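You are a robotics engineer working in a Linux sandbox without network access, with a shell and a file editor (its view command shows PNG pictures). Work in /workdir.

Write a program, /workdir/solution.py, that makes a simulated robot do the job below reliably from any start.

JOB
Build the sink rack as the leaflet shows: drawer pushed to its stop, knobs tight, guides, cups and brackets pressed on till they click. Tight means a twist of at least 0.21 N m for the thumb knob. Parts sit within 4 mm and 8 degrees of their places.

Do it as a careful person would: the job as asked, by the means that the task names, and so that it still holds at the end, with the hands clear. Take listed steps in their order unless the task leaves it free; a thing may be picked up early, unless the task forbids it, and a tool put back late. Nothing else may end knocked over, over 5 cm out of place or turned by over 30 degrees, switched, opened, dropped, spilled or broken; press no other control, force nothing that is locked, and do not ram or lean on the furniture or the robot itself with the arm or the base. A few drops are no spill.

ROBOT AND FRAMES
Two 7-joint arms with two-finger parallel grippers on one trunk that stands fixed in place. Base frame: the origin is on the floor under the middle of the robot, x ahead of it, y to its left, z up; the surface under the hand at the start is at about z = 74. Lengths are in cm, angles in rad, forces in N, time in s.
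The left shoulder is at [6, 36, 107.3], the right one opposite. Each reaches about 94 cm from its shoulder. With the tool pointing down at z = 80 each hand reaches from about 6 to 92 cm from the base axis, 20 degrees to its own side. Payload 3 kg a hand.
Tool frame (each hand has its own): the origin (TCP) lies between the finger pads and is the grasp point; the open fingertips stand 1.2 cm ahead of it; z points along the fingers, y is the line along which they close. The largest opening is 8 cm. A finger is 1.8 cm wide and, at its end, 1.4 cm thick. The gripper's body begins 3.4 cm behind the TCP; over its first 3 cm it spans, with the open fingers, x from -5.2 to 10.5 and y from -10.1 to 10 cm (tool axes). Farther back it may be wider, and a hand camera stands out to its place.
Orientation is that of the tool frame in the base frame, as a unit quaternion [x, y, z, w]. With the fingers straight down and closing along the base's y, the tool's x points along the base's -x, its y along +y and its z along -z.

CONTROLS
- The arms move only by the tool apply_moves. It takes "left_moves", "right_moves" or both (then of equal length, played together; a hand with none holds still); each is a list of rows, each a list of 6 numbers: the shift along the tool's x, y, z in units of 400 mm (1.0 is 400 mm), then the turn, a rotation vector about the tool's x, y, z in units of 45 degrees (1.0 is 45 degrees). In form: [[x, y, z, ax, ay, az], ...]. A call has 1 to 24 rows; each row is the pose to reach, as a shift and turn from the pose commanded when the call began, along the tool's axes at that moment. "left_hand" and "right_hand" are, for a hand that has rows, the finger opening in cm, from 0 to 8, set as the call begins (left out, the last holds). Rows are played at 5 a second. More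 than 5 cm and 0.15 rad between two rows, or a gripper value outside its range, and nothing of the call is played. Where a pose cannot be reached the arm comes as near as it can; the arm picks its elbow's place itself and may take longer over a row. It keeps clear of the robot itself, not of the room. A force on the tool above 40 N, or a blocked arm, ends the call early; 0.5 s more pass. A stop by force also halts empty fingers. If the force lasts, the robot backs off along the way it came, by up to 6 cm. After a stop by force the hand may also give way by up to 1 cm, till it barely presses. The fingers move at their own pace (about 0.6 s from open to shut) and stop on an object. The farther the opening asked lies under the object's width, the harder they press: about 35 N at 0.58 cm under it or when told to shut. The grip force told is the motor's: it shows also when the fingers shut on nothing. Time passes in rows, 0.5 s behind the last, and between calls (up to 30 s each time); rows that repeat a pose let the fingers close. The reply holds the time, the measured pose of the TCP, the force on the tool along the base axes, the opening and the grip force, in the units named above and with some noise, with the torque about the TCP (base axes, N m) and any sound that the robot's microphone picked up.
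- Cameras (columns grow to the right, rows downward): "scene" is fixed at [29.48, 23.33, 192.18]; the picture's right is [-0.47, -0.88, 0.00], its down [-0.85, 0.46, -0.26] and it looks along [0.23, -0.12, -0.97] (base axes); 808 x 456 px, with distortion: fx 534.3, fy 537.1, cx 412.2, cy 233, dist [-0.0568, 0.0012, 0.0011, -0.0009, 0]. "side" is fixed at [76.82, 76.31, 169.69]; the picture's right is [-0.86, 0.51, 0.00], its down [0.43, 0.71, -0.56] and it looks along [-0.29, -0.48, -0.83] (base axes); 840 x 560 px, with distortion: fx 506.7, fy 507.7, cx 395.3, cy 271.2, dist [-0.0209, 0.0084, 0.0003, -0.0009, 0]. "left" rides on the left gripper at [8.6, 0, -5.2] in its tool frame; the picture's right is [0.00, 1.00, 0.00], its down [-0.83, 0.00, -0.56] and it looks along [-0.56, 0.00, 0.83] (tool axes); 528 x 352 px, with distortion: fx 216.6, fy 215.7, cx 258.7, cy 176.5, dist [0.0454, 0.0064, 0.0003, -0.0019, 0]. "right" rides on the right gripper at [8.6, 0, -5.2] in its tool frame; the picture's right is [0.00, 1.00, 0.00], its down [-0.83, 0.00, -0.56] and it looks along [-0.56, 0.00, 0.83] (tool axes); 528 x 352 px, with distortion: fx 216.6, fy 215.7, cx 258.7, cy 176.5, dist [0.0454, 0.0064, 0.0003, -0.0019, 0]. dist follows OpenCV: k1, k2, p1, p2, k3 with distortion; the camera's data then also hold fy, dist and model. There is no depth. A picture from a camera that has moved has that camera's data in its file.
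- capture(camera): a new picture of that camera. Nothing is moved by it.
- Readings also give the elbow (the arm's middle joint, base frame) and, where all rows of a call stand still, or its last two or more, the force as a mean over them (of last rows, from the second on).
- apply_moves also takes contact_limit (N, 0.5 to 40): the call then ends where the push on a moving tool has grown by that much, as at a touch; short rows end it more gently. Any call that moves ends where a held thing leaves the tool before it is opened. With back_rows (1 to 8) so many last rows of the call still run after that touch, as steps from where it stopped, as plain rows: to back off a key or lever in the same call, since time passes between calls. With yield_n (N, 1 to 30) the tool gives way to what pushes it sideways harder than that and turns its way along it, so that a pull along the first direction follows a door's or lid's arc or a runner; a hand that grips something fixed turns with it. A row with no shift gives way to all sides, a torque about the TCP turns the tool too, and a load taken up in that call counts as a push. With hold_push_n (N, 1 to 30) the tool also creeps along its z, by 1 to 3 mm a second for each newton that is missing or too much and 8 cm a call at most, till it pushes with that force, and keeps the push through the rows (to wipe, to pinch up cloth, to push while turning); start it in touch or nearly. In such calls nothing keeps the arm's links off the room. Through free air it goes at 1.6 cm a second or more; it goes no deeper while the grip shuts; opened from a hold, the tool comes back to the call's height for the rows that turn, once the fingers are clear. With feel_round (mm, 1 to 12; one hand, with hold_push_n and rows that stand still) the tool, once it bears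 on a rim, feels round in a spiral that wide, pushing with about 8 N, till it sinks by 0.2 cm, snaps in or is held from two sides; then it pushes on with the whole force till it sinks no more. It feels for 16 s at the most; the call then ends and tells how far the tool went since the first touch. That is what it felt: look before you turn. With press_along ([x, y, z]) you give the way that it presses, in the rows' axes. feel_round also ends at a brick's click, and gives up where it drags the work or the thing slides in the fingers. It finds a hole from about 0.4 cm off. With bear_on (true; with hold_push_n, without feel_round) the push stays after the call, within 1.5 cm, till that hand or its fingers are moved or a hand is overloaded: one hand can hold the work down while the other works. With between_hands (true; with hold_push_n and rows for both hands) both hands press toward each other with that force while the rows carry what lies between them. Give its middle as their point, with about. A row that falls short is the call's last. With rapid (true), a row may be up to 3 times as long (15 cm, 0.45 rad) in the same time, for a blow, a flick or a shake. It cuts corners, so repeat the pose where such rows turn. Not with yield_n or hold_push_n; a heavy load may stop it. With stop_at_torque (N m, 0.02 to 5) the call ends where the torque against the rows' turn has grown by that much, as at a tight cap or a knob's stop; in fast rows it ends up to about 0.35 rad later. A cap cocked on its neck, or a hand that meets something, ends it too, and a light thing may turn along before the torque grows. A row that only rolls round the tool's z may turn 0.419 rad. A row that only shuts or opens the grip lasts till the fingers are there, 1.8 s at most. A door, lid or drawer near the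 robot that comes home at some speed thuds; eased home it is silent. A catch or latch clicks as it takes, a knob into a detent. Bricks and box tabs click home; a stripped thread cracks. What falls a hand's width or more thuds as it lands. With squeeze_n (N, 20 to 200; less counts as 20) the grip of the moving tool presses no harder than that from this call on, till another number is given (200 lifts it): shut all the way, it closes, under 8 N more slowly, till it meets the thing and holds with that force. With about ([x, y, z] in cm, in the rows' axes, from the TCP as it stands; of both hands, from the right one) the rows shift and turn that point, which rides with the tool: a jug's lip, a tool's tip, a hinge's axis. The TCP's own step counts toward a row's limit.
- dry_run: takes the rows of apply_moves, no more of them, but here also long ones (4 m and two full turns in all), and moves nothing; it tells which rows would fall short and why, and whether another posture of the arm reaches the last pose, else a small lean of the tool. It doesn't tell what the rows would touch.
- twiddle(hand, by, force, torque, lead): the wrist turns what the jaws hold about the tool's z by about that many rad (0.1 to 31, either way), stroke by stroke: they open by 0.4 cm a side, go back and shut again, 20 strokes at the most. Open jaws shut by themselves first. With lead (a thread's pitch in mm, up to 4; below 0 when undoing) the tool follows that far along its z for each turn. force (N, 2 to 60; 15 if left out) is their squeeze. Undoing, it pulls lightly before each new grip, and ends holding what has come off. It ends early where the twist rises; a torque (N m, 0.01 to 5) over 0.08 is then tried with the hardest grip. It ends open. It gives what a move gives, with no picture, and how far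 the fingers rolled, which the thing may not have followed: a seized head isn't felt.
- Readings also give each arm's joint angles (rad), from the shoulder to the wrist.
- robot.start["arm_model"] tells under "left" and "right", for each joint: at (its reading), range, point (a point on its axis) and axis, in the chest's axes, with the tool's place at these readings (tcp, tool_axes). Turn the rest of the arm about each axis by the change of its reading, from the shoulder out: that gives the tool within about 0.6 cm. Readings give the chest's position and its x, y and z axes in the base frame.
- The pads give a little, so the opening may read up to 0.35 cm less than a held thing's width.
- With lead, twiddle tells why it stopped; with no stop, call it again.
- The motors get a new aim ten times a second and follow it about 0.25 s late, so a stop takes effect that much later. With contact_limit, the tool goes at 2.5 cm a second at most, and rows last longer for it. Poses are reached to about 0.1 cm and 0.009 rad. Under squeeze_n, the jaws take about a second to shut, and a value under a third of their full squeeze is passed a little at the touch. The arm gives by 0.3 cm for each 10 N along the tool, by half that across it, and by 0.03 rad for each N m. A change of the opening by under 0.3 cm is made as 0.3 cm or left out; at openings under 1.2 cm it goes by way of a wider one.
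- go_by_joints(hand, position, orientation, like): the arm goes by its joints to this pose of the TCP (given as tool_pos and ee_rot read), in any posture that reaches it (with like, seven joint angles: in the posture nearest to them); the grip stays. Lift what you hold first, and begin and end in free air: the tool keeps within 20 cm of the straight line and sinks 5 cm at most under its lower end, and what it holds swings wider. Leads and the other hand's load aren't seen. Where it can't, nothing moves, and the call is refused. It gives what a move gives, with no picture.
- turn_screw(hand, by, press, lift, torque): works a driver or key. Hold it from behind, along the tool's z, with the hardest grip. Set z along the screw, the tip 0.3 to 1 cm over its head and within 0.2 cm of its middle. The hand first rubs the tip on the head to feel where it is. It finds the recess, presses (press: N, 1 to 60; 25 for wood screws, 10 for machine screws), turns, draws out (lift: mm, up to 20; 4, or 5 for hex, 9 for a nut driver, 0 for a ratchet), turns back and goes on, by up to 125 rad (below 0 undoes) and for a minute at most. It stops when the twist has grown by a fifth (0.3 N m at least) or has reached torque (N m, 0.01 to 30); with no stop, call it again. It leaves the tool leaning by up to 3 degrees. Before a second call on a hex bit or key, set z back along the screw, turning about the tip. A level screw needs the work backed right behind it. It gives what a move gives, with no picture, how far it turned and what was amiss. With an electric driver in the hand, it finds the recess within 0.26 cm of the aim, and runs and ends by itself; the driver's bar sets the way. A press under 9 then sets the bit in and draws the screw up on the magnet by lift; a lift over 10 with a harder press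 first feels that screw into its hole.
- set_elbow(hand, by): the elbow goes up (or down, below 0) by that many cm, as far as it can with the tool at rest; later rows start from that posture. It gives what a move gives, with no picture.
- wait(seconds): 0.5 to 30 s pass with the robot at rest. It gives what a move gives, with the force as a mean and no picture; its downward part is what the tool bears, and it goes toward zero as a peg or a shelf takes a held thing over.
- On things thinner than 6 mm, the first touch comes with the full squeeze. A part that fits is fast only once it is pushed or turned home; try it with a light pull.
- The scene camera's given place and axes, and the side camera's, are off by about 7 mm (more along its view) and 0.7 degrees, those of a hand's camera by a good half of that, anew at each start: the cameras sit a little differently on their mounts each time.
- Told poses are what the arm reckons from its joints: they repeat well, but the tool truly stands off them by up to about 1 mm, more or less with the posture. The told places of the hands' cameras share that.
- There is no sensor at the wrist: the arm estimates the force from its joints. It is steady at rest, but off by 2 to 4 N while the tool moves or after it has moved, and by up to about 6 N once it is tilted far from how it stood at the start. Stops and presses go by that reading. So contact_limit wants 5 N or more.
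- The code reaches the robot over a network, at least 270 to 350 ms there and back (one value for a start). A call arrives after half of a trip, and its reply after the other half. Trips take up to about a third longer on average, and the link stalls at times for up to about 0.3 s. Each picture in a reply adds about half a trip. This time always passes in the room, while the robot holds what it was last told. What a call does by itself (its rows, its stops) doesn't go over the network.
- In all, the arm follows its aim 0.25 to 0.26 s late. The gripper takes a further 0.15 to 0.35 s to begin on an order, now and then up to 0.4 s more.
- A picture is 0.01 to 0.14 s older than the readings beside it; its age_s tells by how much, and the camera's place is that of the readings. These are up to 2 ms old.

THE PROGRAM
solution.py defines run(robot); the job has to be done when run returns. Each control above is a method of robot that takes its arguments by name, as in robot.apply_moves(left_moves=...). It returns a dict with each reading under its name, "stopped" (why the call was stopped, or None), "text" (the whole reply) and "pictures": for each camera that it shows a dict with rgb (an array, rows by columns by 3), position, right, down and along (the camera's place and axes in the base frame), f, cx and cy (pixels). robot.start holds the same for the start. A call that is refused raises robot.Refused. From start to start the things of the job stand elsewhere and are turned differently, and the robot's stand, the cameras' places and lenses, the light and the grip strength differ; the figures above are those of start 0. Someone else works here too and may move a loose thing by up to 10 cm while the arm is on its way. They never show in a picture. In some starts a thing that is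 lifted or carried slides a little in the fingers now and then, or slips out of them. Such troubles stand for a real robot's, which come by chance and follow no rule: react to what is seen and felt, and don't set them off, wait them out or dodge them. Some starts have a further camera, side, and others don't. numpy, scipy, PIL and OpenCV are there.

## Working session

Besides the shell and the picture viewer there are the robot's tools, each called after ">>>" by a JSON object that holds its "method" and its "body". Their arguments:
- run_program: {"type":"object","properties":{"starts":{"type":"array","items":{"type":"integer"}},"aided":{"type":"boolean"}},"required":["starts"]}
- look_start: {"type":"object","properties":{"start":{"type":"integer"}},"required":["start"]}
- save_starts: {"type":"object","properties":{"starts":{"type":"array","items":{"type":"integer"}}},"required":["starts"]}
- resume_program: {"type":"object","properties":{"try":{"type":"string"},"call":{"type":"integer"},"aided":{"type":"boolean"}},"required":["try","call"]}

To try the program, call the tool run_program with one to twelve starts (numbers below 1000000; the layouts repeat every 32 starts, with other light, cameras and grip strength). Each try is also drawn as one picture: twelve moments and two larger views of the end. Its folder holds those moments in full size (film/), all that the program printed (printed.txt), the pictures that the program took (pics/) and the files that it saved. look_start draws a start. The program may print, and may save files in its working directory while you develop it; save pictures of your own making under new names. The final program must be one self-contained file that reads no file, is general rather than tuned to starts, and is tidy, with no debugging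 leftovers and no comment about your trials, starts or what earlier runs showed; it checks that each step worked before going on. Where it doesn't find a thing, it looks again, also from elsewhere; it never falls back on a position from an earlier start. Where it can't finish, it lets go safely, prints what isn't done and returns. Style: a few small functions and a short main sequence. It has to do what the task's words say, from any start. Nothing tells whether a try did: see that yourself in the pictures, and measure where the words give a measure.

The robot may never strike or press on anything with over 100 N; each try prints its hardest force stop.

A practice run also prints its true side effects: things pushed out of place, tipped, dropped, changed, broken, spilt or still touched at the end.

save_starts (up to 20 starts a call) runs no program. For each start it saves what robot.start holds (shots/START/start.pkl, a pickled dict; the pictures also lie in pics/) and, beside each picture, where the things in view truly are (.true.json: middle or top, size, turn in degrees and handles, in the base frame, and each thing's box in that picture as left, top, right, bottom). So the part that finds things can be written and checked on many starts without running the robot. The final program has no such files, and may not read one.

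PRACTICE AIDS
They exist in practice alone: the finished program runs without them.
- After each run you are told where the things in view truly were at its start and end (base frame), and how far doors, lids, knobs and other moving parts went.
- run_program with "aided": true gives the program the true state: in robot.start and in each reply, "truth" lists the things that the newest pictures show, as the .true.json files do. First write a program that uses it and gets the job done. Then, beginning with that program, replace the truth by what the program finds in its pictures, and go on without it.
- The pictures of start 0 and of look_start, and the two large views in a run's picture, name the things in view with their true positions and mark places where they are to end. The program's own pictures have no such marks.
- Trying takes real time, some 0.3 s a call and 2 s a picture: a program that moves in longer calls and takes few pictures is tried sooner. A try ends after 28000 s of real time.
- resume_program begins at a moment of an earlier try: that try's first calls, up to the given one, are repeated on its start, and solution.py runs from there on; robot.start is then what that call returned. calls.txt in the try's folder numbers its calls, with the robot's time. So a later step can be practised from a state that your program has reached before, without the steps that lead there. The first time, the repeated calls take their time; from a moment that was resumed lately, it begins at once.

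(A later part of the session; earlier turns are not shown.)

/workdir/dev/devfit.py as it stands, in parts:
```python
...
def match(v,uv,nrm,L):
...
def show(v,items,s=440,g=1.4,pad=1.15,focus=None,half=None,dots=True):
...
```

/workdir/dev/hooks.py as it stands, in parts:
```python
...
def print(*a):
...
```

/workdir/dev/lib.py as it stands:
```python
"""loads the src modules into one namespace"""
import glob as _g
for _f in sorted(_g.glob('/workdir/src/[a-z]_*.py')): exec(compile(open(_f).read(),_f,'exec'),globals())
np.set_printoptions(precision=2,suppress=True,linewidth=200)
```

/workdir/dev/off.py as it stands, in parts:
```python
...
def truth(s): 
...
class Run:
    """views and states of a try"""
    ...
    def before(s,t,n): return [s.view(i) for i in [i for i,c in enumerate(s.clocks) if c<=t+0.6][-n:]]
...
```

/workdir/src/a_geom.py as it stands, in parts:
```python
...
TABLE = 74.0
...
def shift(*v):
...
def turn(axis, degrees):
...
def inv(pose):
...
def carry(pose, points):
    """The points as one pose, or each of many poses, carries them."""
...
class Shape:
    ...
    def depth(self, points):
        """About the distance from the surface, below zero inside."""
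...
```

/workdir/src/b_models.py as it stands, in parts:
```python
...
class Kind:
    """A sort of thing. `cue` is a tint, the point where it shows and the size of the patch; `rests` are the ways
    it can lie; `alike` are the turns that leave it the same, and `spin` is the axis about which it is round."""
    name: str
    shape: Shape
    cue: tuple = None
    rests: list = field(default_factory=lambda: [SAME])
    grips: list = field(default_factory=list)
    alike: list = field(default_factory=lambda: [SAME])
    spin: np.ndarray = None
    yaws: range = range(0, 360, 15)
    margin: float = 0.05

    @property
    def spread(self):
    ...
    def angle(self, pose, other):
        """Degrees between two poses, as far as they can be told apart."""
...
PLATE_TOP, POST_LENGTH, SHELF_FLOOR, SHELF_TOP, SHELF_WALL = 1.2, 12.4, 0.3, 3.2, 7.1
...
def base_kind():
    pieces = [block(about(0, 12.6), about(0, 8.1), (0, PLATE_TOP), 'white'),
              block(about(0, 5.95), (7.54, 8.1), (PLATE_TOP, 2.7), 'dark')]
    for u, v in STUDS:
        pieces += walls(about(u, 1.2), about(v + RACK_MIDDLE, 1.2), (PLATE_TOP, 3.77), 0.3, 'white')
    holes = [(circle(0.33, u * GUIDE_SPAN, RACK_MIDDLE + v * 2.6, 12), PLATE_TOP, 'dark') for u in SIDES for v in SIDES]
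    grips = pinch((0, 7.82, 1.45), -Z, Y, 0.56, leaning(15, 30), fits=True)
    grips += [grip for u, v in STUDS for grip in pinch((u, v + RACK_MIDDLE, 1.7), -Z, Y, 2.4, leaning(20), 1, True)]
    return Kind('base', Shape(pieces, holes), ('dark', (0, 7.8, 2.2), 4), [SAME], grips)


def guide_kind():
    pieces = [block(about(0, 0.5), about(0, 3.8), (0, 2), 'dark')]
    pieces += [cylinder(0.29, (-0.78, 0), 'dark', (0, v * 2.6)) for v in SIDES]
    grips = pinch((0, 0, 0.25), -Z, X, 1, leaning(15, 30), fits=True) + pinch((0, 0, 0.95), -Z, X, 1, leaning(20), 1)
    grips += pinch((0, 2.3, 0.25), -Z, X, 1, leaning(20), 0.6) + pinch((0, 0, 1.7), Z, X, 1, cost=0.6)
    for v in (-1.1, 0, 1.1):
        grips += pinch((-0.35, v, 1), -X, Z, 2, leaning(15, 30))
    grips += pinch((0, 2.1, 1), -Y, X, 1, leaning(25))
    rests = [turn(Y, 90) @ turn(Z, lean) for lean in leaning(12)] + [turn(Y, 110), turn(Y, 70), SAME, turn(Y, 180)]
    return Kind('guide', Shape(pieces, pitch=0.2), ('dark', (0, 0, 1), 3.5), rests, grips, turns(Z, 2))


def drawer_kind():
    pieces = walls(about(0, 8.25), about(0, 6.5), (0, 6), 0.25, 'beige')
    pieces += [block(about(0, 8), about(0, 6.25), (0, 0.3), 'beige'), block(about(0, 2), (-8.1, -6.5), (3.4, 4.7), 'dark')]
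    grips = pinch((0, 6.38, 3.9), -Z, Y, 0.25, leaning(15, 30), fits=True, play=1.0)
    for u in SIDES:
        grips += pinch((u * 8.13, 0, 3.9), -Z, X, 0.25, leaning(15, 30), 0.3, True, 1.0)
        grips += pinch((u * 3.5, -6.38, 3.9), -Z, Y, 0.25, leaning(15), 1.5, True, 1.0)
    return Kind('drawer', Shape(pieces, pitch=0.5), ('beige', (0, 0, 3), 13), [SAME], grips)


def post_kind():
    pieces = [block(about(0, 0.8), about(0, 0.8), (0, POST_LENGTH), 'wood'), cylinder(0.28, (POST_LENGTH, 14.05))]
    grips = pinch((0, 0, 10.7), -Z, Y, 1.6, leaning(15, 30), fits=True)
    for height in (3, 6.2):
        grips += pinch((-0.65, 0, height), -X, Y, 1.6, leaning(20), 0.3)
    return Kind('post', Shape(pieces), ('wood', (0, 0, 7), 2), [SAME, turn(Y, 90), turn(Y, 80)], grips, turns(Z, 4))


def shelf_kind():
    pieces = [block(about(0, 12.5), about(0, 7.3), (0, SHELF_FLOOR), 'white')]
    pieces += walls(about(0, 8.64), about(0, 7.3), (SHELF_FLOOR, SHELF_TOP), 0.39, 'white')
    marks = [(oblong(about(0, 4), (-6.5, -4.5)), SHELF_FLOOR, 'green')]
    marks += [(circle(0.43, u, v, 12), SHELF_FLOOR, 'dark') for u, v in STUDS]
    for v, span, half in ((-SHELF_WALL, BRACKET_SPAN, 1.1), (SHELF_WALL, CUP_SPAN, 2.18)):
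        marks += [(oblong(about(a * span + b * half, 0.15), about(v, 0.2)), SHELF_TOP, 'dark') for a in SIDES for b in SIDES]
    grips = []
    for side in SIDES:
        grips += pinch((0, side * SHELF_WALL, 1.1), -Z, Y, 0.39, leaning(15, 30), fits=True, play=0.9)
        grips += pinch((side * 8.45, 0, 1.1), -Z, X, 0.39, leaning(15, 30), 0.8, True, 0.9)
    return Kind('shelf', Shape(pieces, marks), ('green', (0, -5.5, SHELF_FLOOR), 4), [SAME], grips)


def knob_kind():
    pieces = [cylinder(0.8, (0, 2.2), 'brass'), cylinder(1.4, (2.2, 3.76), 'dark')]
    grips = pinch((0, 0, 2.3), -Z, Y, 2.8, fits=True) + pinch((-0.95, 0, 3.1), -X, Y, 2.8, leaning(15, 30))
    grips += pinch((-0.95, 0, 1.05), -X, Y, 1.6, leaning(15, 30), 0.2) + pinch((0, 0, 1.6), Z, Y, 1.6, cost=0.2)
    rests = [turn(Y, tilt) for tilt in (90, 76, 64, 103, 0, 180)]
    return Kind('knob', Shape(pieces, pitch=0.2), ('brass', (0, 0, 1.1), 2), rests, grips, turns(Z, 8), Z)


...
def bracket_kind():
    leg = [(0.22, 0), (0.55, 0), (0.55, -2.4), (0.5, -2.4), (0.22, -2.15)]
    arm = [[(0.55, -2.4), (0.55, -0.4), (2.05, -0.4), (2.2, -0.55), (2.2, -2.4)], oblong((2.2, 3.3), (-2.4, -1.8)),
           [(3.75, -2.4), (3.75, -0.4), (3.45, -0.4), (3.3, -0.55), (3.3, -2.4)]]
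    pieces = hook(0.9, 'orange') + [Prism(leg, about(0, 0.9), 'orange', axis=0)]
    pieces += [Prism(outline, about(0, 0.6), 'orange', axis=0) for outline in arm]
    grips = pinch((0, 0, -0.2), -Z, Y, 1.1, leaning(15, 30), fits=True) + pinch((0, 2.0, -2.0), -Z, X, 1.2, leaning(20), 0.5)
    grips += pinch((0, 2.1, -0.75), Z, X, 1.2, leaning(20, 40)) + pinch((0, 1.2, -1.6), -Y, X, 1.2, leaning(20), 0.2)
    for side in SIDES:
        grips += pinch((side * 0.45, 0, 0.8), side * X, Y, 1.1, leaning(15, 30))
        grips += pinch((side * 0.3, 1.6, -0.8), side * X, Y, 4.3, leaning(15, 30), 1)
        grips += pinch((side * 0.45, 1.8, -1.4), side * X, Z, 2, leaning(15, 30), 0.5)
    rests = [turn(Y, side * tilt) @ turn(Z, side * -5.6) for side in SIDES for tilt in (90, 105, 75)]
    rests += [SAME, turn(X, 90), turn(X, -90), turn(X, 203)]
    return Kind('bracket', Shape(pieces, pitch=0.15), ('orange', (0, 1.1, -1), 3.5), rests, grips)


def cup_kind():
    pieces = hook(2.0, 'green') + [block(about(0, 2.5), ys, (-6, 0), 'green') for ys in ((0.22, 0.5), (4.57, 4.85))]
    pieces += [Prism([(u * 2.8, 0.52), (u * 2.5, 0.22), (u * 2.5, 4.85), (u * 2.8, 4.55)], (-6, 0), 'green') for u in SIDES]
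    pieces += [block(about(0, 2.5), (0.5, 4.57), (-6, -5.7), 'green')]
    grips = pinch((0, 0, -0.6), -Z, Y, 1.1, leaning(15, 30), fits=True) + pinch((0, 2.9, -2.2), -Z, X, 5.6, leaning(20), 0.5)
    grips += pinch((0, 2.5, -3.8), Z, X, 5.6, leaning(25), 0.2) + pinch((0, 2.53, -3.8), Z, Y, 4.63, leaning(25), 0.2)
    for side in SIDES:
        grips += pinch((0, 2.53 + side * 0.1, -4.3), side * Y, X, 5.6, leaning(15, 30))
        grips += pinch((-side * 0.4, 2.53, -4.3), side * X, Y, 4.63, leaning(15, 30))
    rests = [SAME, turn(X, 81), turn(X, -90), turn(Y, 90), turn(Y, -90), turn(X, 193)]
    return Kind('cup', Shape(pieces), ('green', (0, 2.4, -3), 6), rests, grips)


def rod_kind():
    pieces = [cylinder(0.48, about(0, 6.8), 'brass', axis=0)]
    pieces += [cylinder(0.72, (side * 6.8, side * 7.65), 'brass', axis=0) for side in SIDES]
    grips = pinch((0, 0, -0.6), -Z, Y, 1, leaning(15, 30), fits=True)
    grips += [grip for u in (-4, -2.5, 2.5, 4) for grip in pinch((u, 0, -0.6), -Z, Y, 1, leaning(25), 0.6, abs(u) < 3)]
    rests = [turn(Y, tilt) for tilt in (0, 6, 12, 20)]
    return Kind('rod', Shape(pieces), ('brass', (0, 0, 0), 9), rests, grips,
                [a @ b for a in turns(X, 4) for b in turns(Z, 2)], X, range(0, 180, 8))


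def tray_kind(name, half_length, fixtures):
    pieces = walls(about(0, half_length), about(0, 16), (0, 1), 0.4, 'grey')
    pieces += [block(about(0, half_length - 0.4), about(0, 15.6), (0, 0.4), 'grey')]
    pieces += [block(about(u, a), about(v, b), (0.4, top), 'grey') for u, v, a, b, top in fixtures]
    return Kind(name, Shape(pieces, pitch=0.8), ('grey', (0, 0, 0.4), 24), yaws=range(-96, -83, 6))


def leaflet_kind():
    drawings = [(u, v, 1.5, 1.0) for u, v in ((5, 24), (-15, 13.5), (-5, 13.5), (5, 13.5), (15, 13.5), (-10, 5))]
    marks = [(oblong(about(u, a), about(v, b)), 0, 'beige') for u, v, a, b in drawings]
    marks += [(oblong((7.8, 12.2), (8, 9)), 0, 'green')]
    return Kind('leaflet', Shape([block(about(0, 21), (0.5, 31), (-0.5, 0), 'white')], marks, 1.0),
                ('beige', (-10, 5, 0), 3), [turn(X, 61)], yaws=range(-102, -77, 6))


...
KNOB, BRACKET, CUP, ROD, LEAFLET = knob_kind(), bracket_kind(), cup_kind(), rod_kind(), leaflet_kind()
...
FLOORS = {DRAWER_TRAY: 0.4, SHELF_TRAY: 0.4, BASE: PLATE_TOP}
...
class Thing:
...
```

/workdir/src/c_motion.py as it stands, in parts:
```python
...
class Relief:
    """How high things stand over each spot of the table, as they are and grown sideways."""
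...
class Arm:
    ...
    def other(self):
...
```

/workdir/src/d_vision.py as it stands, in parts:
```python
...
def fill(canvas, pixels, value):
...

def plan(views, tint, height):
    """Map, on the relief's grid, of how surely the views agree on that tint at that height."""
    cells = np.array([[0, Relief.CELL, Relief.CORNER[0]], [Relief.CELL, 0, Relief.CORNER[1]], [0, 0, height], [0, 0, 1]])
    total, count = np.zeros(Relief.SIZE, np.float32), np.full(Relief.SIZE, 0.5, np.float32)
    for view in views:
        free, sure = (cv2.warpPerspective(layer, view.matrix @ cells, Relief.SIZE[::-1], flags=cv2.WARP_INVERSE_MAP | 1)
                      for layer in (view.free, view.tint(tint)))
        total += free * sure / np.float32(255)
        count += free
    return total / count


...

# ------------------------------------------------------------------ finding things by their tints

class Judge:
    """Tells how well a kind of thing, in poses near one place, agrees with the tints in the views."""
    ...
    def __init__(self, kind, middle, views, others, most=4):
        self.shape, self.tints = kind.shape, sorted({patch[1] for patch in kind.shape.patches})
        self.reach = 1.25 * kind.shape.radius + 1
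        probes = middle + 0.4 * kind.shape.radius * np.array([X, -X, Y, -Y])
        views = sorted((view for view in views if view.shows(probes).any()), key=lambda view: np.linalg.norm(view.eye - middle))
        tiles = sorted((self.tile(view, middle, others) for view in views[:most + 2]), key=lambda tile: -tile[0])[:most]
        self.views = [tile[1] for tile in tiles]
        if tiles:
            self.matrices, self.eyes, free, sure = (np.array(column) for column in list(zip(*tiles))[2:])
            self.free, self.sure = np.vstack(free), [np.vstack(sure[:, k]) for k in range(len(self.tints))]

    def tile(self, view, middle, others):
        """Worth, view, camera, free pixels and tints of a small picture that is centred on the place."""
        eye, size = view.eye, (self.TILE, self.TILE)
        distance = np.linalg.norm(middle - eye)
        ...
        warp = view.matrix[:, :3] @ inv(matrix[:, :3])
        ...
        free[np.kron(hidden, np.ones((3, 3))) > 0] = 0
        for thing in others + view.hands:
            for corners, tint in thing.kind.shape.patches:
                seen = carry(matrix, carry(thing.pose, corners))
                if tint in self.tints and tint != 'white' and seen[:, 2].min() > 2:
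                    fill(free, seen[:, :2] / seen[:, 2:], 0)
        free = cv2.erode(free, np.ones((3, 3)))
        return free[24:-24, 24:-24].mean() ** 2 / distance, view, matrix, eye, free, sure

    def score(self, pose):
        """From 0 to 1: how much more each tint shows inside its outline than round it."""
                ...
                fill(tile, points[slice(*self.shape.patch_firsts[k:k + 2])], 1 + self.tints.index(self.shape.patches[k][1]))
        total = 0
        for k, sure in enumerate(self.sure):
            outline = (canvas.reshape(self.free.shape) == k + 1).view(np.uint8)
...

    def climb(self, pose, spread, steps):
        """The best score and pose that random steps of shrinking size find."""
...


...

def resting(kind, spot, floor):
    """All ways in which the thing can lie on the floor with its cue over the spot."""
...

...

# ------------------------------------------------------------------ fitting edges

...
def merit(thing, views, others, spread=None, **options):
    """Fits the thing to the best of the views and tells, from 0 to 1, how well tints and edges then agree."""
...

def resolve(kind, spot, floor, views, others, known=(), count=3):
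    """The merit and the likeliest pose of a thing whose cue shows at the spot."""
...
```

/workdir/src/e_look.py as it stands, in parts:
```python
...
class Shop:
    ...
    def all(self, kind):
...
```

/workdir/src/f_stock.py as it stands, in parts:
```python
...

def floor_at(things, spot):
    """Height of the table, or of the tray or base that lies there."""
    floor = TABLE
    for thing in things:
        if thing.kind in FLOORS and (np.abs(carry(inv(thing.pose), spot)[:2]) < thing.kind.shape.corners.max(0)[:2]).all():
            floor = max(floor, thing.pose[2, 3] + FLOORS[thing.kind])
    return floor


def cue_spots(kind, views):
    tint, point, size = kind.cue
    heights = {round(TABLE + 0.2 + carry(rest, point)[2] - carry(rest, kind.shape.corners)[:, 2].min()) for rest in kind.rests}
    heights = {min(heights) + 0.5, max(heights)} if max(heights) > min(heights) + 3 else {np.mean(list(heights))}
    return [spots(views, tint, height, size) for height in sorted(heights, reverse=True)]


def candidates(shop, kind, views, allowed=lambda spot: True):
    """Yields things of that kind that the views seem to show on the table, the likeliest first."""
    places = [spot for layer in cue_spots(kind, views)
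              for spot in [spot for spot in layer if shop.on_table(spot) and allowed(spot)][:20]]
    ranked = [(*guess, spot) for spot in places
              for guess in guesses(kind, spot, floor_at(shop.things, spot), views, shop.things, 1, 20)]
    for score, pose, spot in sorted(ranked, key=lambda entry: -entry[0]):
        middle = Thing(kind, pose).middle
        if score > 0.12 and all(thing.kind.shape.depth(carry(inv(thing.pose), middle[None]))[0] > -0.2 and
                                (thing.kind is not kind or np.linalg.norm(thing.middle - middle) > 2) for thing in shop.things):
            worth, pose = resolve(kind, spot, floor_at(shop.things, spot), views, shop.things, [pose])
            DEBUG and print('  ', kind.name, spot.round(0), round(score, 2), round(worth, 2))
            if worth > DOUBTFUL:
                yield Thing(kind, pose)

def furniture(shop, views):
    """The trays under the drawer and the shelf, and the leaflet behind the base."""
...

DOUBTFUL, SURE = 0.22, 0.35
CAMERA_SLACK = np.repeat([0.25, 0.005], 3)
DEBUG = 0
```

View /workdir/v/a.png

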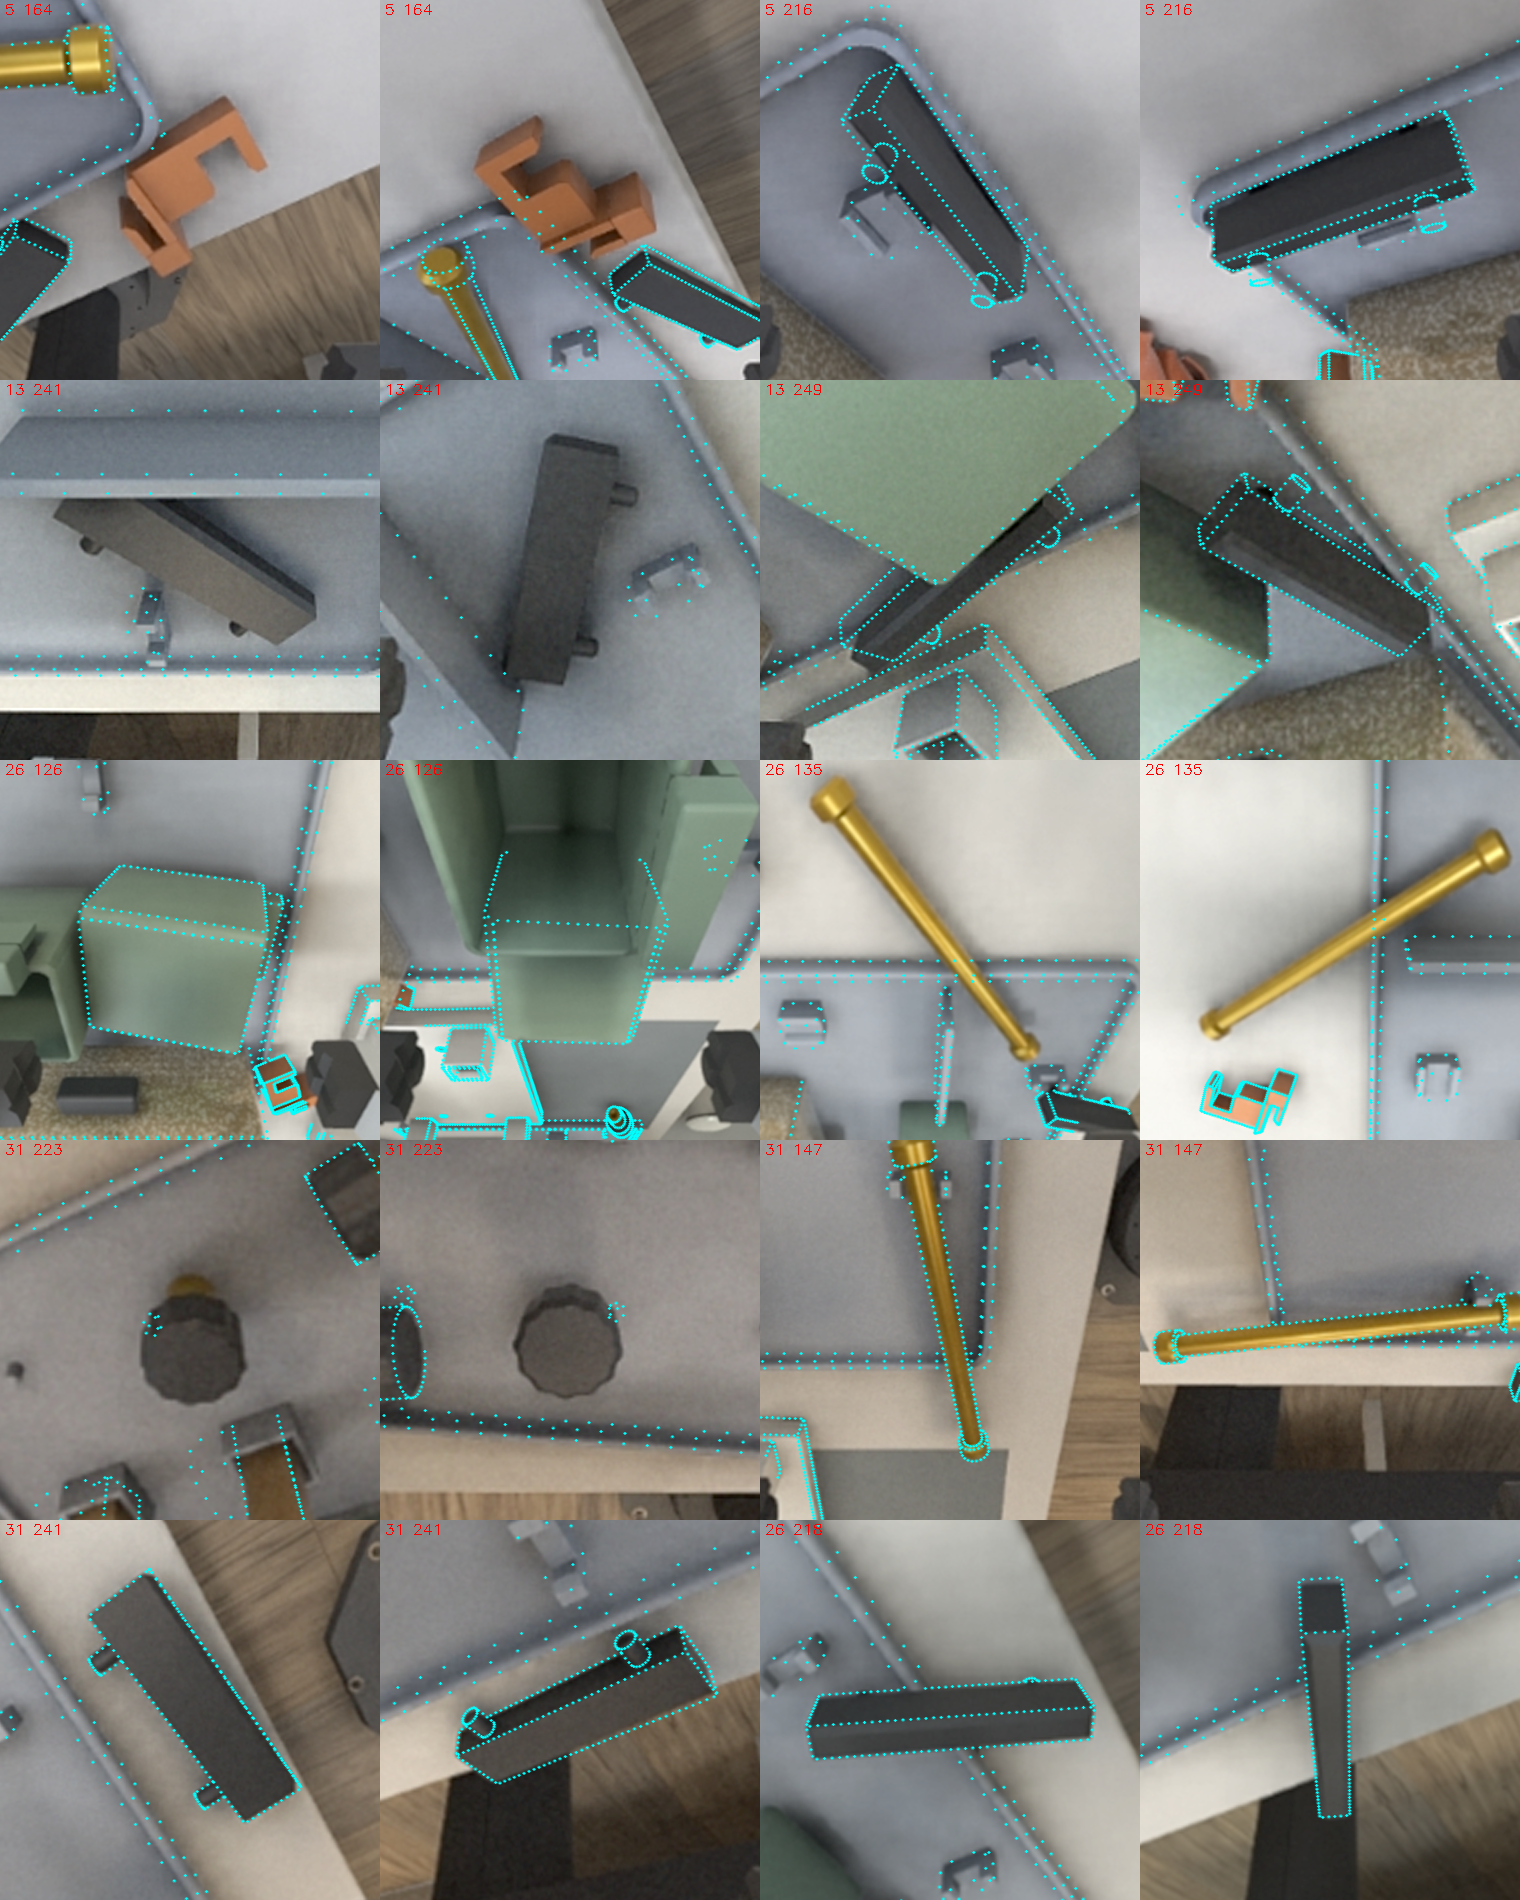

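```bash
cd /workdir; python - <<'E'
p='/workdir/src/d_vision.py'; s=open(p).read()
a=s.index("def plan("); b=s.index("# ------------------------------------------------------------------ finding things by their tints")
s=s[:a]+'''def blank(canvas, matrix, things, tints):
    """Sets to zero where the things show one of the tints."""
    for thing in things:
        for corners, tint in thing.kind.shape.patches:
            if tint in tints and tint != 'white':
                seen = carry(matrix @ thing.pose, corners)
                if seen[:, 2].min() > 2:
                    fill(canvas, seen[:, :2] / seen[:, 2:], 0)


def plan(views, tint, height, known=()):
    """Map, on the relief's grid, of how surely the views agree on a tint at that height that no known thing explains."""
    cells = np.array([[0, Relief.CELL, Relief.CORNER[0]], [Relief.CELL, 0, Relief.CORNER[1]], [0, 0, height], [0, 0, 1]])
    total, count = np.zeros(Relief.SIZE, np.float32), np.full(Relief.SIZE, 0.5, np.float32)
    for view in views:
        new = np.ones_like(view.free)
        blank(new, view.matrix, [*known, *view.hands], [tint])
        layers = view.free, view.tint(tint) * view.free * cv2.erode(new, np.ones((5, 5)))
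        free, sure = (cv2.warpPerspective(layer, view.matrix @ cells, Relief.SIZE[::-1], flags=cv2.WARP_INVERSE_MAP | 1)
                      for layer in layers)
        total += sure
        count += free
    return total / count / 255


def spots(views, tint, height, size, known):
    """Places where a patch of that tint and about that size stands out, the clearest first."""
    coarse = 2 * Relief.CELL
    sure = cv2.resize(plan(views, tint, height, known), None, fx=0.5, fy=0.5, interpolation=cv2.INTER_AREA)
    peaks = cv2.GaussianBlur(sure, (0, 0), 0.35 * size / coarse) - cv2.GaussianBlur(sure, (0, 0), 1.1 * size / coarse)
    cells = np.argwhere((peaks > 0.025) & (peaks == cv2.dilate(peaks, np.ones((9, 9)))))
    return [np.r_[Relief.CORNER + (cell + 0.25) * coarse, height] for cell in cells[np.argsort(-peaks[tuple(cells.T)])]]


'''+s[b:]
s=s.replace('''        for thing in others + view.hands:
            for corners, tint in thing.kind.shape.patches:
                seen = carry(matrix, carry(thing.pose, corners))
                if tint in self.tints and tint != 'white' and seen[:, 2].min() > 2:
                    fill(free, seen[:, :2] / seen[:, 2:], 0)
        free = cv2.erode(free, np.ones((3, 3)))
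        return free[24:-24, 24:-24].mean() ** 2 / distance, view, matrix, eye, free, sure
''','''        blank(free, matrix, others + view.hands, self.tints)
        free = cv2.erode(free, np.ones((5, 5)))
        near = [np.maximum(0, 1 - cv2.distanceTransform((layer * free < 128).view(np.uint8), cv2.DIST_L2, 3) / 14) for layer in sure]
        return free[24:-24, 24:-24].mean() ** 2 / distance, view, matrix, eye, free, np.stack([np.divide(sure, 255), near], -1)
''')
s=s.replace("[np.vstack(sure[:, k]) for k","[np.vstack(sure[:, k]).astype(np.float32) for k")
a=s.index("        total = 0\n        for k, sure in enumerate(self.sure)"); b=s.index("    def climb")
s=s[:a]+'''        total, weights = 0, 1e-6
        for k, sure in enumerate(self.sure):
            outline = (canvas.reshape(self.free.shape) == k + 1).view(np.uint8)
            inside, ring = outline & self.free, (cv2.dilate(outline, np.ones((9, 9))) - outline) & self.free
            (within, near), round_it = cv2.mean(sure, inside)[:2], cv2.mean(sure, ring)[0]
            share = cv2.countNonZero(inside) / (cv2.countNonZero(outline) + 1)
            weight = min(1, cv2.countNonZero(outline) * (2 * self.reach / self.TILE) ** 2 / len(self.views) / 1.5)
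            total += weight * max(within - round_it, 0.3 * near * (1 - round_it)) * min(1, 2 * share)
            weights += weight
        return total / weights - max(0, TABLE - 0.3 - corners[:, 2].min()) / 3

'''+s[b:]
a=s.index("def resting"); b=s.index("# ------------------------------------------------------------------ fitting edges")
s=s[:a]+'''def floor_at(things, spot):
    """Height of the table, or of the tray or base that lies there."""
    floor = TABLE
    for thing in things:
        if thing.kind in FLOORS and (np.abs(carry(inv(thing.pose), spot)[:2]) < thing.kind.shape.corners.max(0)[:2]).all():
            floor = max(floor, thing.pose[2, 3] + FLOORS[thing.kind])
    return floor


def resting(kind, point, spot, floor):
    """All ways in which the thing can lie on the floor with that point of it over the spot."""
    poses = []
    for rest, yaw in itertools.product(kind.rests, kind.yaws):
        pose = turn(Z, yaw) @ rest
        poses.append(shift(*(spot - carry(pose, point))[:2], floor - carry(pose, kind.shape.corners)[:, 2].min()) @ pose)
    return poses


def guesses(kind, poses, views, others, count, steps, known=()):
    """The best of the poses, unlike each other and improved, with their scores; the best first."""
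    judge = Judge(kind, carry(np.array(poses), kind.shape.middle).mean(0), views, others, 3 if count > 1 else 2)
    scores, starts = np.array([judge.score(pose) for pose in poses]), list(known)
    for k in np.argsort(-scores):
        if len(starts) < count and scores[k] > 0.05 and all(kind.angle(poses[k], other) > 30 for other in starts):
            starts.append(poses[k])
    return sorted((judge.climb(pose, kind.spread, steps) for pose in starts), key=lambda guess: -guess[0])


'''+s[b:]
a=s.index("def resolve")
s=s[:a]+'''def clashes(thing, others):
    """Whether the thing would fill room that another fills."""
    points = carry(thing.pose, thing.kind.shape.points[::5])
    return any((other.kind.shape.depth(carry(inv(other.pose), points)) < -0.2).mean() > 0.2 for other in others
               if np.linalg.norm(other.middle - thing.middle) < other.kind.shape.radius + 1)


def resolve(kind, pose, views, others):
    """The merit and the likeliest pose of a thing that lies about where that pose says, in whatever way."""
    found = [(0, pose)]
    for count, steps in ((4, 40), (7, 60)) if len(kind.rests) > 1 else ((3, 70),):
        middle = carry(found[0][1], kind.shape.middle)
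        poses = resting(kind, kind.shape.middle, middle, floor_at(others, middle))
        found = guesses(kind, poses, views, others, count, steps, [guess[1] for guess in found[:2]])
    things = [Thing(kind, pose) for score, pose in found[:4] if score > 0.8 * found[0][0]]
    merits = [merit(thing, views, others) * (not clashes(thing, others)) for thing in things]
    return max([(0, pose), *zip(merits, (thing.pose for thing in things))], key=lambda entry: entry[0])


def sightings(kind, views, others, allowed):
    """Rough poses in which the views seem to show a thing of that kind at an allowed spot, the likeliest first."""
    found = []
    for tint, point, size in kind.cues:
        heights = [TABLE + 0.2 + carry(rest, point)[2] - carry(rest, kind.shape.corners)[:, 2].min() for rest in kind.rests]
        for height in [max(heights), min(heights)] if np.ptp(heights) > 4 else [np.median(heights)]:
            for spot in list(filter(allowed, spots(views, tint, height, size, others)))[:16]:
                found += guesses(kind, resting(kind, point, spot, floor_at(others, spot)), views, others, 1, 30)
    return [pose for score, pose in sorted(found, key=lambda guess: -guess[0]) if score > 0.15]


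def search(kind, views, others, allowed, known=(), tries=3):
    """The merit and the pose of the clearest thing of that kind that the views show."""
    best, tried = (0, None), []
    for pose in [*known, *sightings(kind, views, others, allowed)]:
        middle = carry(pose, kind.shape.middle)
        if len(tried) < tries and best[0] < CLEAR and all(np.linalg.norm(middle - place) > 0.8 for place in tried):
            worth, pose = resolve(kind, pose, views, others)
            DEBUG > 1 and print('    ', kind.name, middle.round(1), round(worth, 2))
            best = max(best, (worth * allowed(carry(pose, kind.shape.middle)), pose), key=lambda entry: entry[0])
            tried.append(middle)
    return best


DOUBTFUL, SURE, CLEAR = 0.25, 0.38, 0.5
'''
open(p,'w').write(s)

p='/workdir/src/b_models.py'; s=open(p).read()
import re
s=s.replace("    cue: tuple = None\n","    cues: list = ()\n").replace("`cue` is a tint, the point where it shows and the size of the patch;","Each of its `cues` is a tint, the point where it shows and the size of the patch;")
s=s.replace("('dark', (0, 7.8, 2.2), 4),","[('white', (0, 0, 1.2), 18), ('dark', (0, 7.8, 2.2), 3)],")
s=s.replace("('dark', (0, 0, 1), 3.5),","[('dark', (0, 0, 1), 3.5)],").replace("('beige', (0, 0, 3), 13),","[('beige', (0, 0, 3), 13)],")
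s=s.replace("('wood', (0, 0, 7), 2),","[('wood', (0, 0, 7), 2)],").replace("('green', (0, -5.5, SHELF_FLOOR), 4),","[('green', (0, -5.5, SHELF_FLOOR), 4)],")
s=s.replace("('brass', (0, 0, 1.1), 2),","[('brass', (0, 0, 1.1), 2), ('dark', (0, 0, 3.5), 3)],")
s=s.replace("('orange', (0, 1.1, -1), 3.5),","[('orange', (0, 1.1, -1), 3.5)],").replace("('green', (0, 2.4, -3), 6),","[('green', (0, 2.4, -3), 6)],")
s=s.replace("('brass', (0, 0, 0), 9), rests","[('brass', (0, 0, 0), 3.5)], rests").replace("range(0, 180, 8))","range(0, 360, 10))").replace("for tilt in (0, 6, 12, 20)]","for tilt in (0, 8, 16)]")
s=s.replace("('grey', (0, 0, 0.4), 24), yaws=range(-96, -83, 6))","margin=0)").replace(""",
                ('beige', (-10, 5, 0), 3), [turn(X, 61)], yaws=range(-102, -77, 6))""",", rests=[turn(X, 61)])")
open(p,'w').write(s)
p='/workdir/src/f_stock.py'; s=open(p).read()
a=s.index("def floor_at"); b=s.index("def furniture")
s=s[:a]+s[b:]
s=s.replace("DOUBTFUL, SURE = 0.22, 0.35\n","")
open(p,'w').write(s)
E
cd dev; cat > t6.py <<'E'
from off import *
import sys,lib,re,os
lib.DEBUG=int(os.environ.get('D',0))
NAMES={'base':'rack base','drawer':'rack drawer','post':'rack post','shelf':'rack shelf','rod':'rag rod','guide':'drawer guide','knob':'thumb knob','cup':'brush cup','bracket':'rail bracket'}
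def vs_truth(s,t):
    c=[x for x in truth(s) if x['name']==NAMES[t.kind.name]]; x=min(c,key=lambda x:np.linalg.norm(t.middle-x['centre'])); d=t.middle-x['centre']
    tilt=np.degrees(np.arccos(np.clip(t.pose[2,2],-1,1))) if t.kind is not ROD else abs(np.degrees(np.arcsin(t.pose[2,0])))
    return ('d %s tilt %d/%d'%(d.round(2),tilt,x['tilt']) if np.linalg.norm(d)<3 else 'no truth %s tilt %d'%(t.middle.round(1),tilt))
if __name__=='__main__':
  ims=[]
  for s in map(int,sys.argv[1:]):
    r=Run(12,s); T=r.things()
    for line in open(r.dir+'/log.txt'):
        m=re.match(r' *(\d+) inspect (\w+) \[(.*?)\] (\d)',line)
        if not m or m[4]=='0': continue
        kind=eval(m[2].upper()); c=np.array(m[3].split(),float); V=r.before(int(m[1]),int(m[4]))
        others=[t for t in T if not(t.kind is kind and np.linalg.norm(t.middle-c)<4)]; t0=time.time()
        w,p=search(kind,V,others,lambda spot:np.linalg.norm(spot[:2]-c[:2])<6)
        print(s,m[1],kind.name,round(w,2),p is not None and vs_truth(s,Thing(kind,p)),round(time.time()-t0,1),flush=True)
E
(python t6.py 5 13 0 > /tmp/o1 2>&1 &  python t6.py 26 31 21 > /tmp/o2 2>&1; wait); cat /tmp/o1 /tmp/o2
```

```text
5 121 cup 0.56 no truth [ 63.2 -56.4  76.4] tilt 80 1.2
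5 135 cup 0.58 d [0.02 0.03 0.07] tilt 79/81 0.9
5 143 rod 0.43 d [ 0.51  1.4  -0.37] tilt 6/35 0.6
5 148 bracket 0.33 no truth [ 97.4 -33.2  75.8] tilt 8 0.9
5 156 bracket 0.72 no truth [ 89.5 -28.9  74.8] tilt 89 0.9
5 164 bracket 0.73 d [ 0.01 -0.02  0.04] tilt 91/90 0.6
5 177 knob 0.54 d [-0.04  0.1  -0.04] tilt 95/92 0.6
5 185 knob 0.59 d [ 0.05 -0.03  0.06] tilt 90/90 0.6
5 198 knob 0.58 d [-0.    0.   -0.07] tilt 88/90 0.6
5 206 knob 0.59 d [-0.01 -0.03 -0.03] tilt 90/90 0.7
5 216 guide 0.57 d [ 0.03 -0.15 -0.1 ] tilt 5/0 0.9
5 224 guide 0.53 d [-0.    0.07 -0.03] tilt 95/90 1.1
13 140 cup 0.58 d [-0.02  0.14 -0.01] tilt 79/81 0.9
13 157 cup 0.6 no truth [ 47.6 -16.8  76.8] tilt 80 1.3
13 165 bracket 0.75 d [-0.05  0.03 -0.  ] tilt 94/94 1.1
13 177 bracket 0.64 no truth [ 72.8 -23.3  75.4] tilt 92 1.2
13 186 knob 0.6 d [-0.04  0.02  0.02] tilt 92/90 0.6
13 199 knob 0.63 d [ 0.02 -0.02  0.1 ] tilt 100/101 0.7
13 216 knob 0.45 d [-0.11  0.09  0.12] tilt 90/90 1.4
13 231 knob 0.54 d [-0.04 -0.11 -0.01] tilt 93/92 0.9
13 241 guide 0.28 no truth [ 47.  -29.4  75.9] tilt 12 0.8
13 249 guide 0.38 d [ 0.2  -0.29 -0.31] tilt 93/0 1.4
13 258 guide 0.24 no truth [ 59.6 -12.3  76.2] tilt 153 0.8
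13 263 guide 0.41 no truth [86.8 28.2 75.2] tilt 95 0.4
13 271 guide 0.36 no truth [ 71.2 -14.7  76.5] tilt 31 0.6
13 283 guide 0.28 no truth [49.  24.1 75. ] tilt 111 1.9
0 138 cup 0.48 no truth [ 50.3 -10.2  76.8] tilt 80 1.1
0 148 cup 0.59 d [ 0.09 -0.13  0.02] tilt 80/81 1.8
0 155 rod 0.6 d [-0.09 -0.08 -0.06] tilt 0/9 0.3
0 167 bracket 0.66 d [ 0.01  0.04 -0.01] tilt 88/90 0.8
0 175 bracket 0.3 no truth [ 94.4 -27.8  75.7] tilt 32 0.8
0 182 bracket 0.26 no truth [ 81.6 -12.9  75.8] tilt 2 1.5
0 189 bracket 0.67 no truth [ 73.4 -28.8  74.7] tilt 90 0.8
0 200 knob 0.58 d [-0.1  -0.13  0.02] tilt 89/90 0.8
0 219 knob 0.49 d [ 0.01 -0.04  0.04] tilt 99/103 1.2
0 230 knob 0.62 d [ 0.03  0.05 -0.01] tilt 90/90 0.8
0 243 knob 0.66 d [-0.05 -0.   -0.06] tilt 92/92 0.7
0 253 guide 0.57 d [ 0.01  0.   -0.01] tilt 82/90 0.6
0 262 guide 0 False 0.1
26 126 cup 0.38 d [-0.05 -0.06  0.19] tilt 80/81 1.3
26 135 rod 0.5 d [ 0.73 -0.68 -0.47] tilt 2/5 0.5
26 153 bracket 0.67 d [-0.02  0.02 -0.03] tilt 103/102 0.7
26 162 bracket 0.73 no truth [ 67.5 -53.   74.8] tilt 90 0.7
26 172 knob 0.6 d [-0.05 -0.1  -0.06] tilt 87/90 0.6
26 180 knob 0.48 d [-0.05 -0.1   0.05] tilt 87/90 0.8
26 189 knob 0.61 d [ 0.01 -0.1   0.  ] tilt 89/90 0.7
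26 201 knob 0.51 d [ 0.04 -0.04 -0.02] tilt 89/90 0.6
26 210 guide 0.44 no truth [79.2 -2.1 75.4] tilt 178 0.6
26 218 guide 0.68 d [ 0.04  0.09 -0.1 ] tilt 7/6 0.6
31 130 cup 0.56 d [-0.    0.04 -0.03] tilt 79/81 1.1
31 139 cup 0.53 no truth [ 63.  -49.2  76.4] tilt 80 1.3
31 147 rod 0.6 d [-0.12  0.72 -0.02] tilt 0/3 0.5
31 166 bracket 0.66 no truth [ 65.9 -36.5  75.1] tilt 90 1.4
31 180 bracket 0.72 d [ 0.01 -0.04 -0.04] tilt 90/90 1.1
31 189 knob 0.7 d [-0.02  0.02 -0.11] tilt 89/90 0.9
31 204 knob 0.6 d [-0.04  0.06 -0.11] tilt 90/90 0.9
31 213 knob 0.62 d [ 0.04  0.09 -0.09] tilt 90/90 0.6
31 223 knob 0.65 d [ 0.02  0.02 -0.18] tilt 0/0 0.5
31 233 guide 0.49 d [ 0.04 -0.07  0.56] tilt 176/3 0.7
31 241 guide 0.65 d [ 0.07 -0.   -0.1 ] tilt 93/90 0.6
21 130 cup 0.52 d [-0.04  0.02  0.03] tilt 80/81 1.1
21 141 cup 0.58 no truth [ 66.4 -26.9  77.9] tilt 0 1.1
21 148 rod 0.54 d [-0.06 -0.74 -0.  ] tilt 0/9 0.3
21 161 bracket 0.67 no truth [61.9 -1.6 74.8] tilt 89 0.8
21 170 bracket 0.69 d [-0.04 -0.06 -0.18] tilt 89/90 0.7
21 182 knob 0.66 d [-0.   -0.   -0.03] tilt 89/90 0.6
21 191 knob 0.66 d [-0.12  0.06  0.01] tilt 91/90 0.6
21 200 knob 0.64 d [-0.04  0.   -0.  ] tilt 90/90 0.7
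21 212 knob 0.5 d [ 0.01 -0.    0.04] tilt 89/90 0.9
21 222 guide 0.4 no truth [74.3 -4.  76. ] tilt 171 0.8
21 231 guide 0.64 d [-0.05 -0.04 -0.01] tilt 83/90 1.8
```

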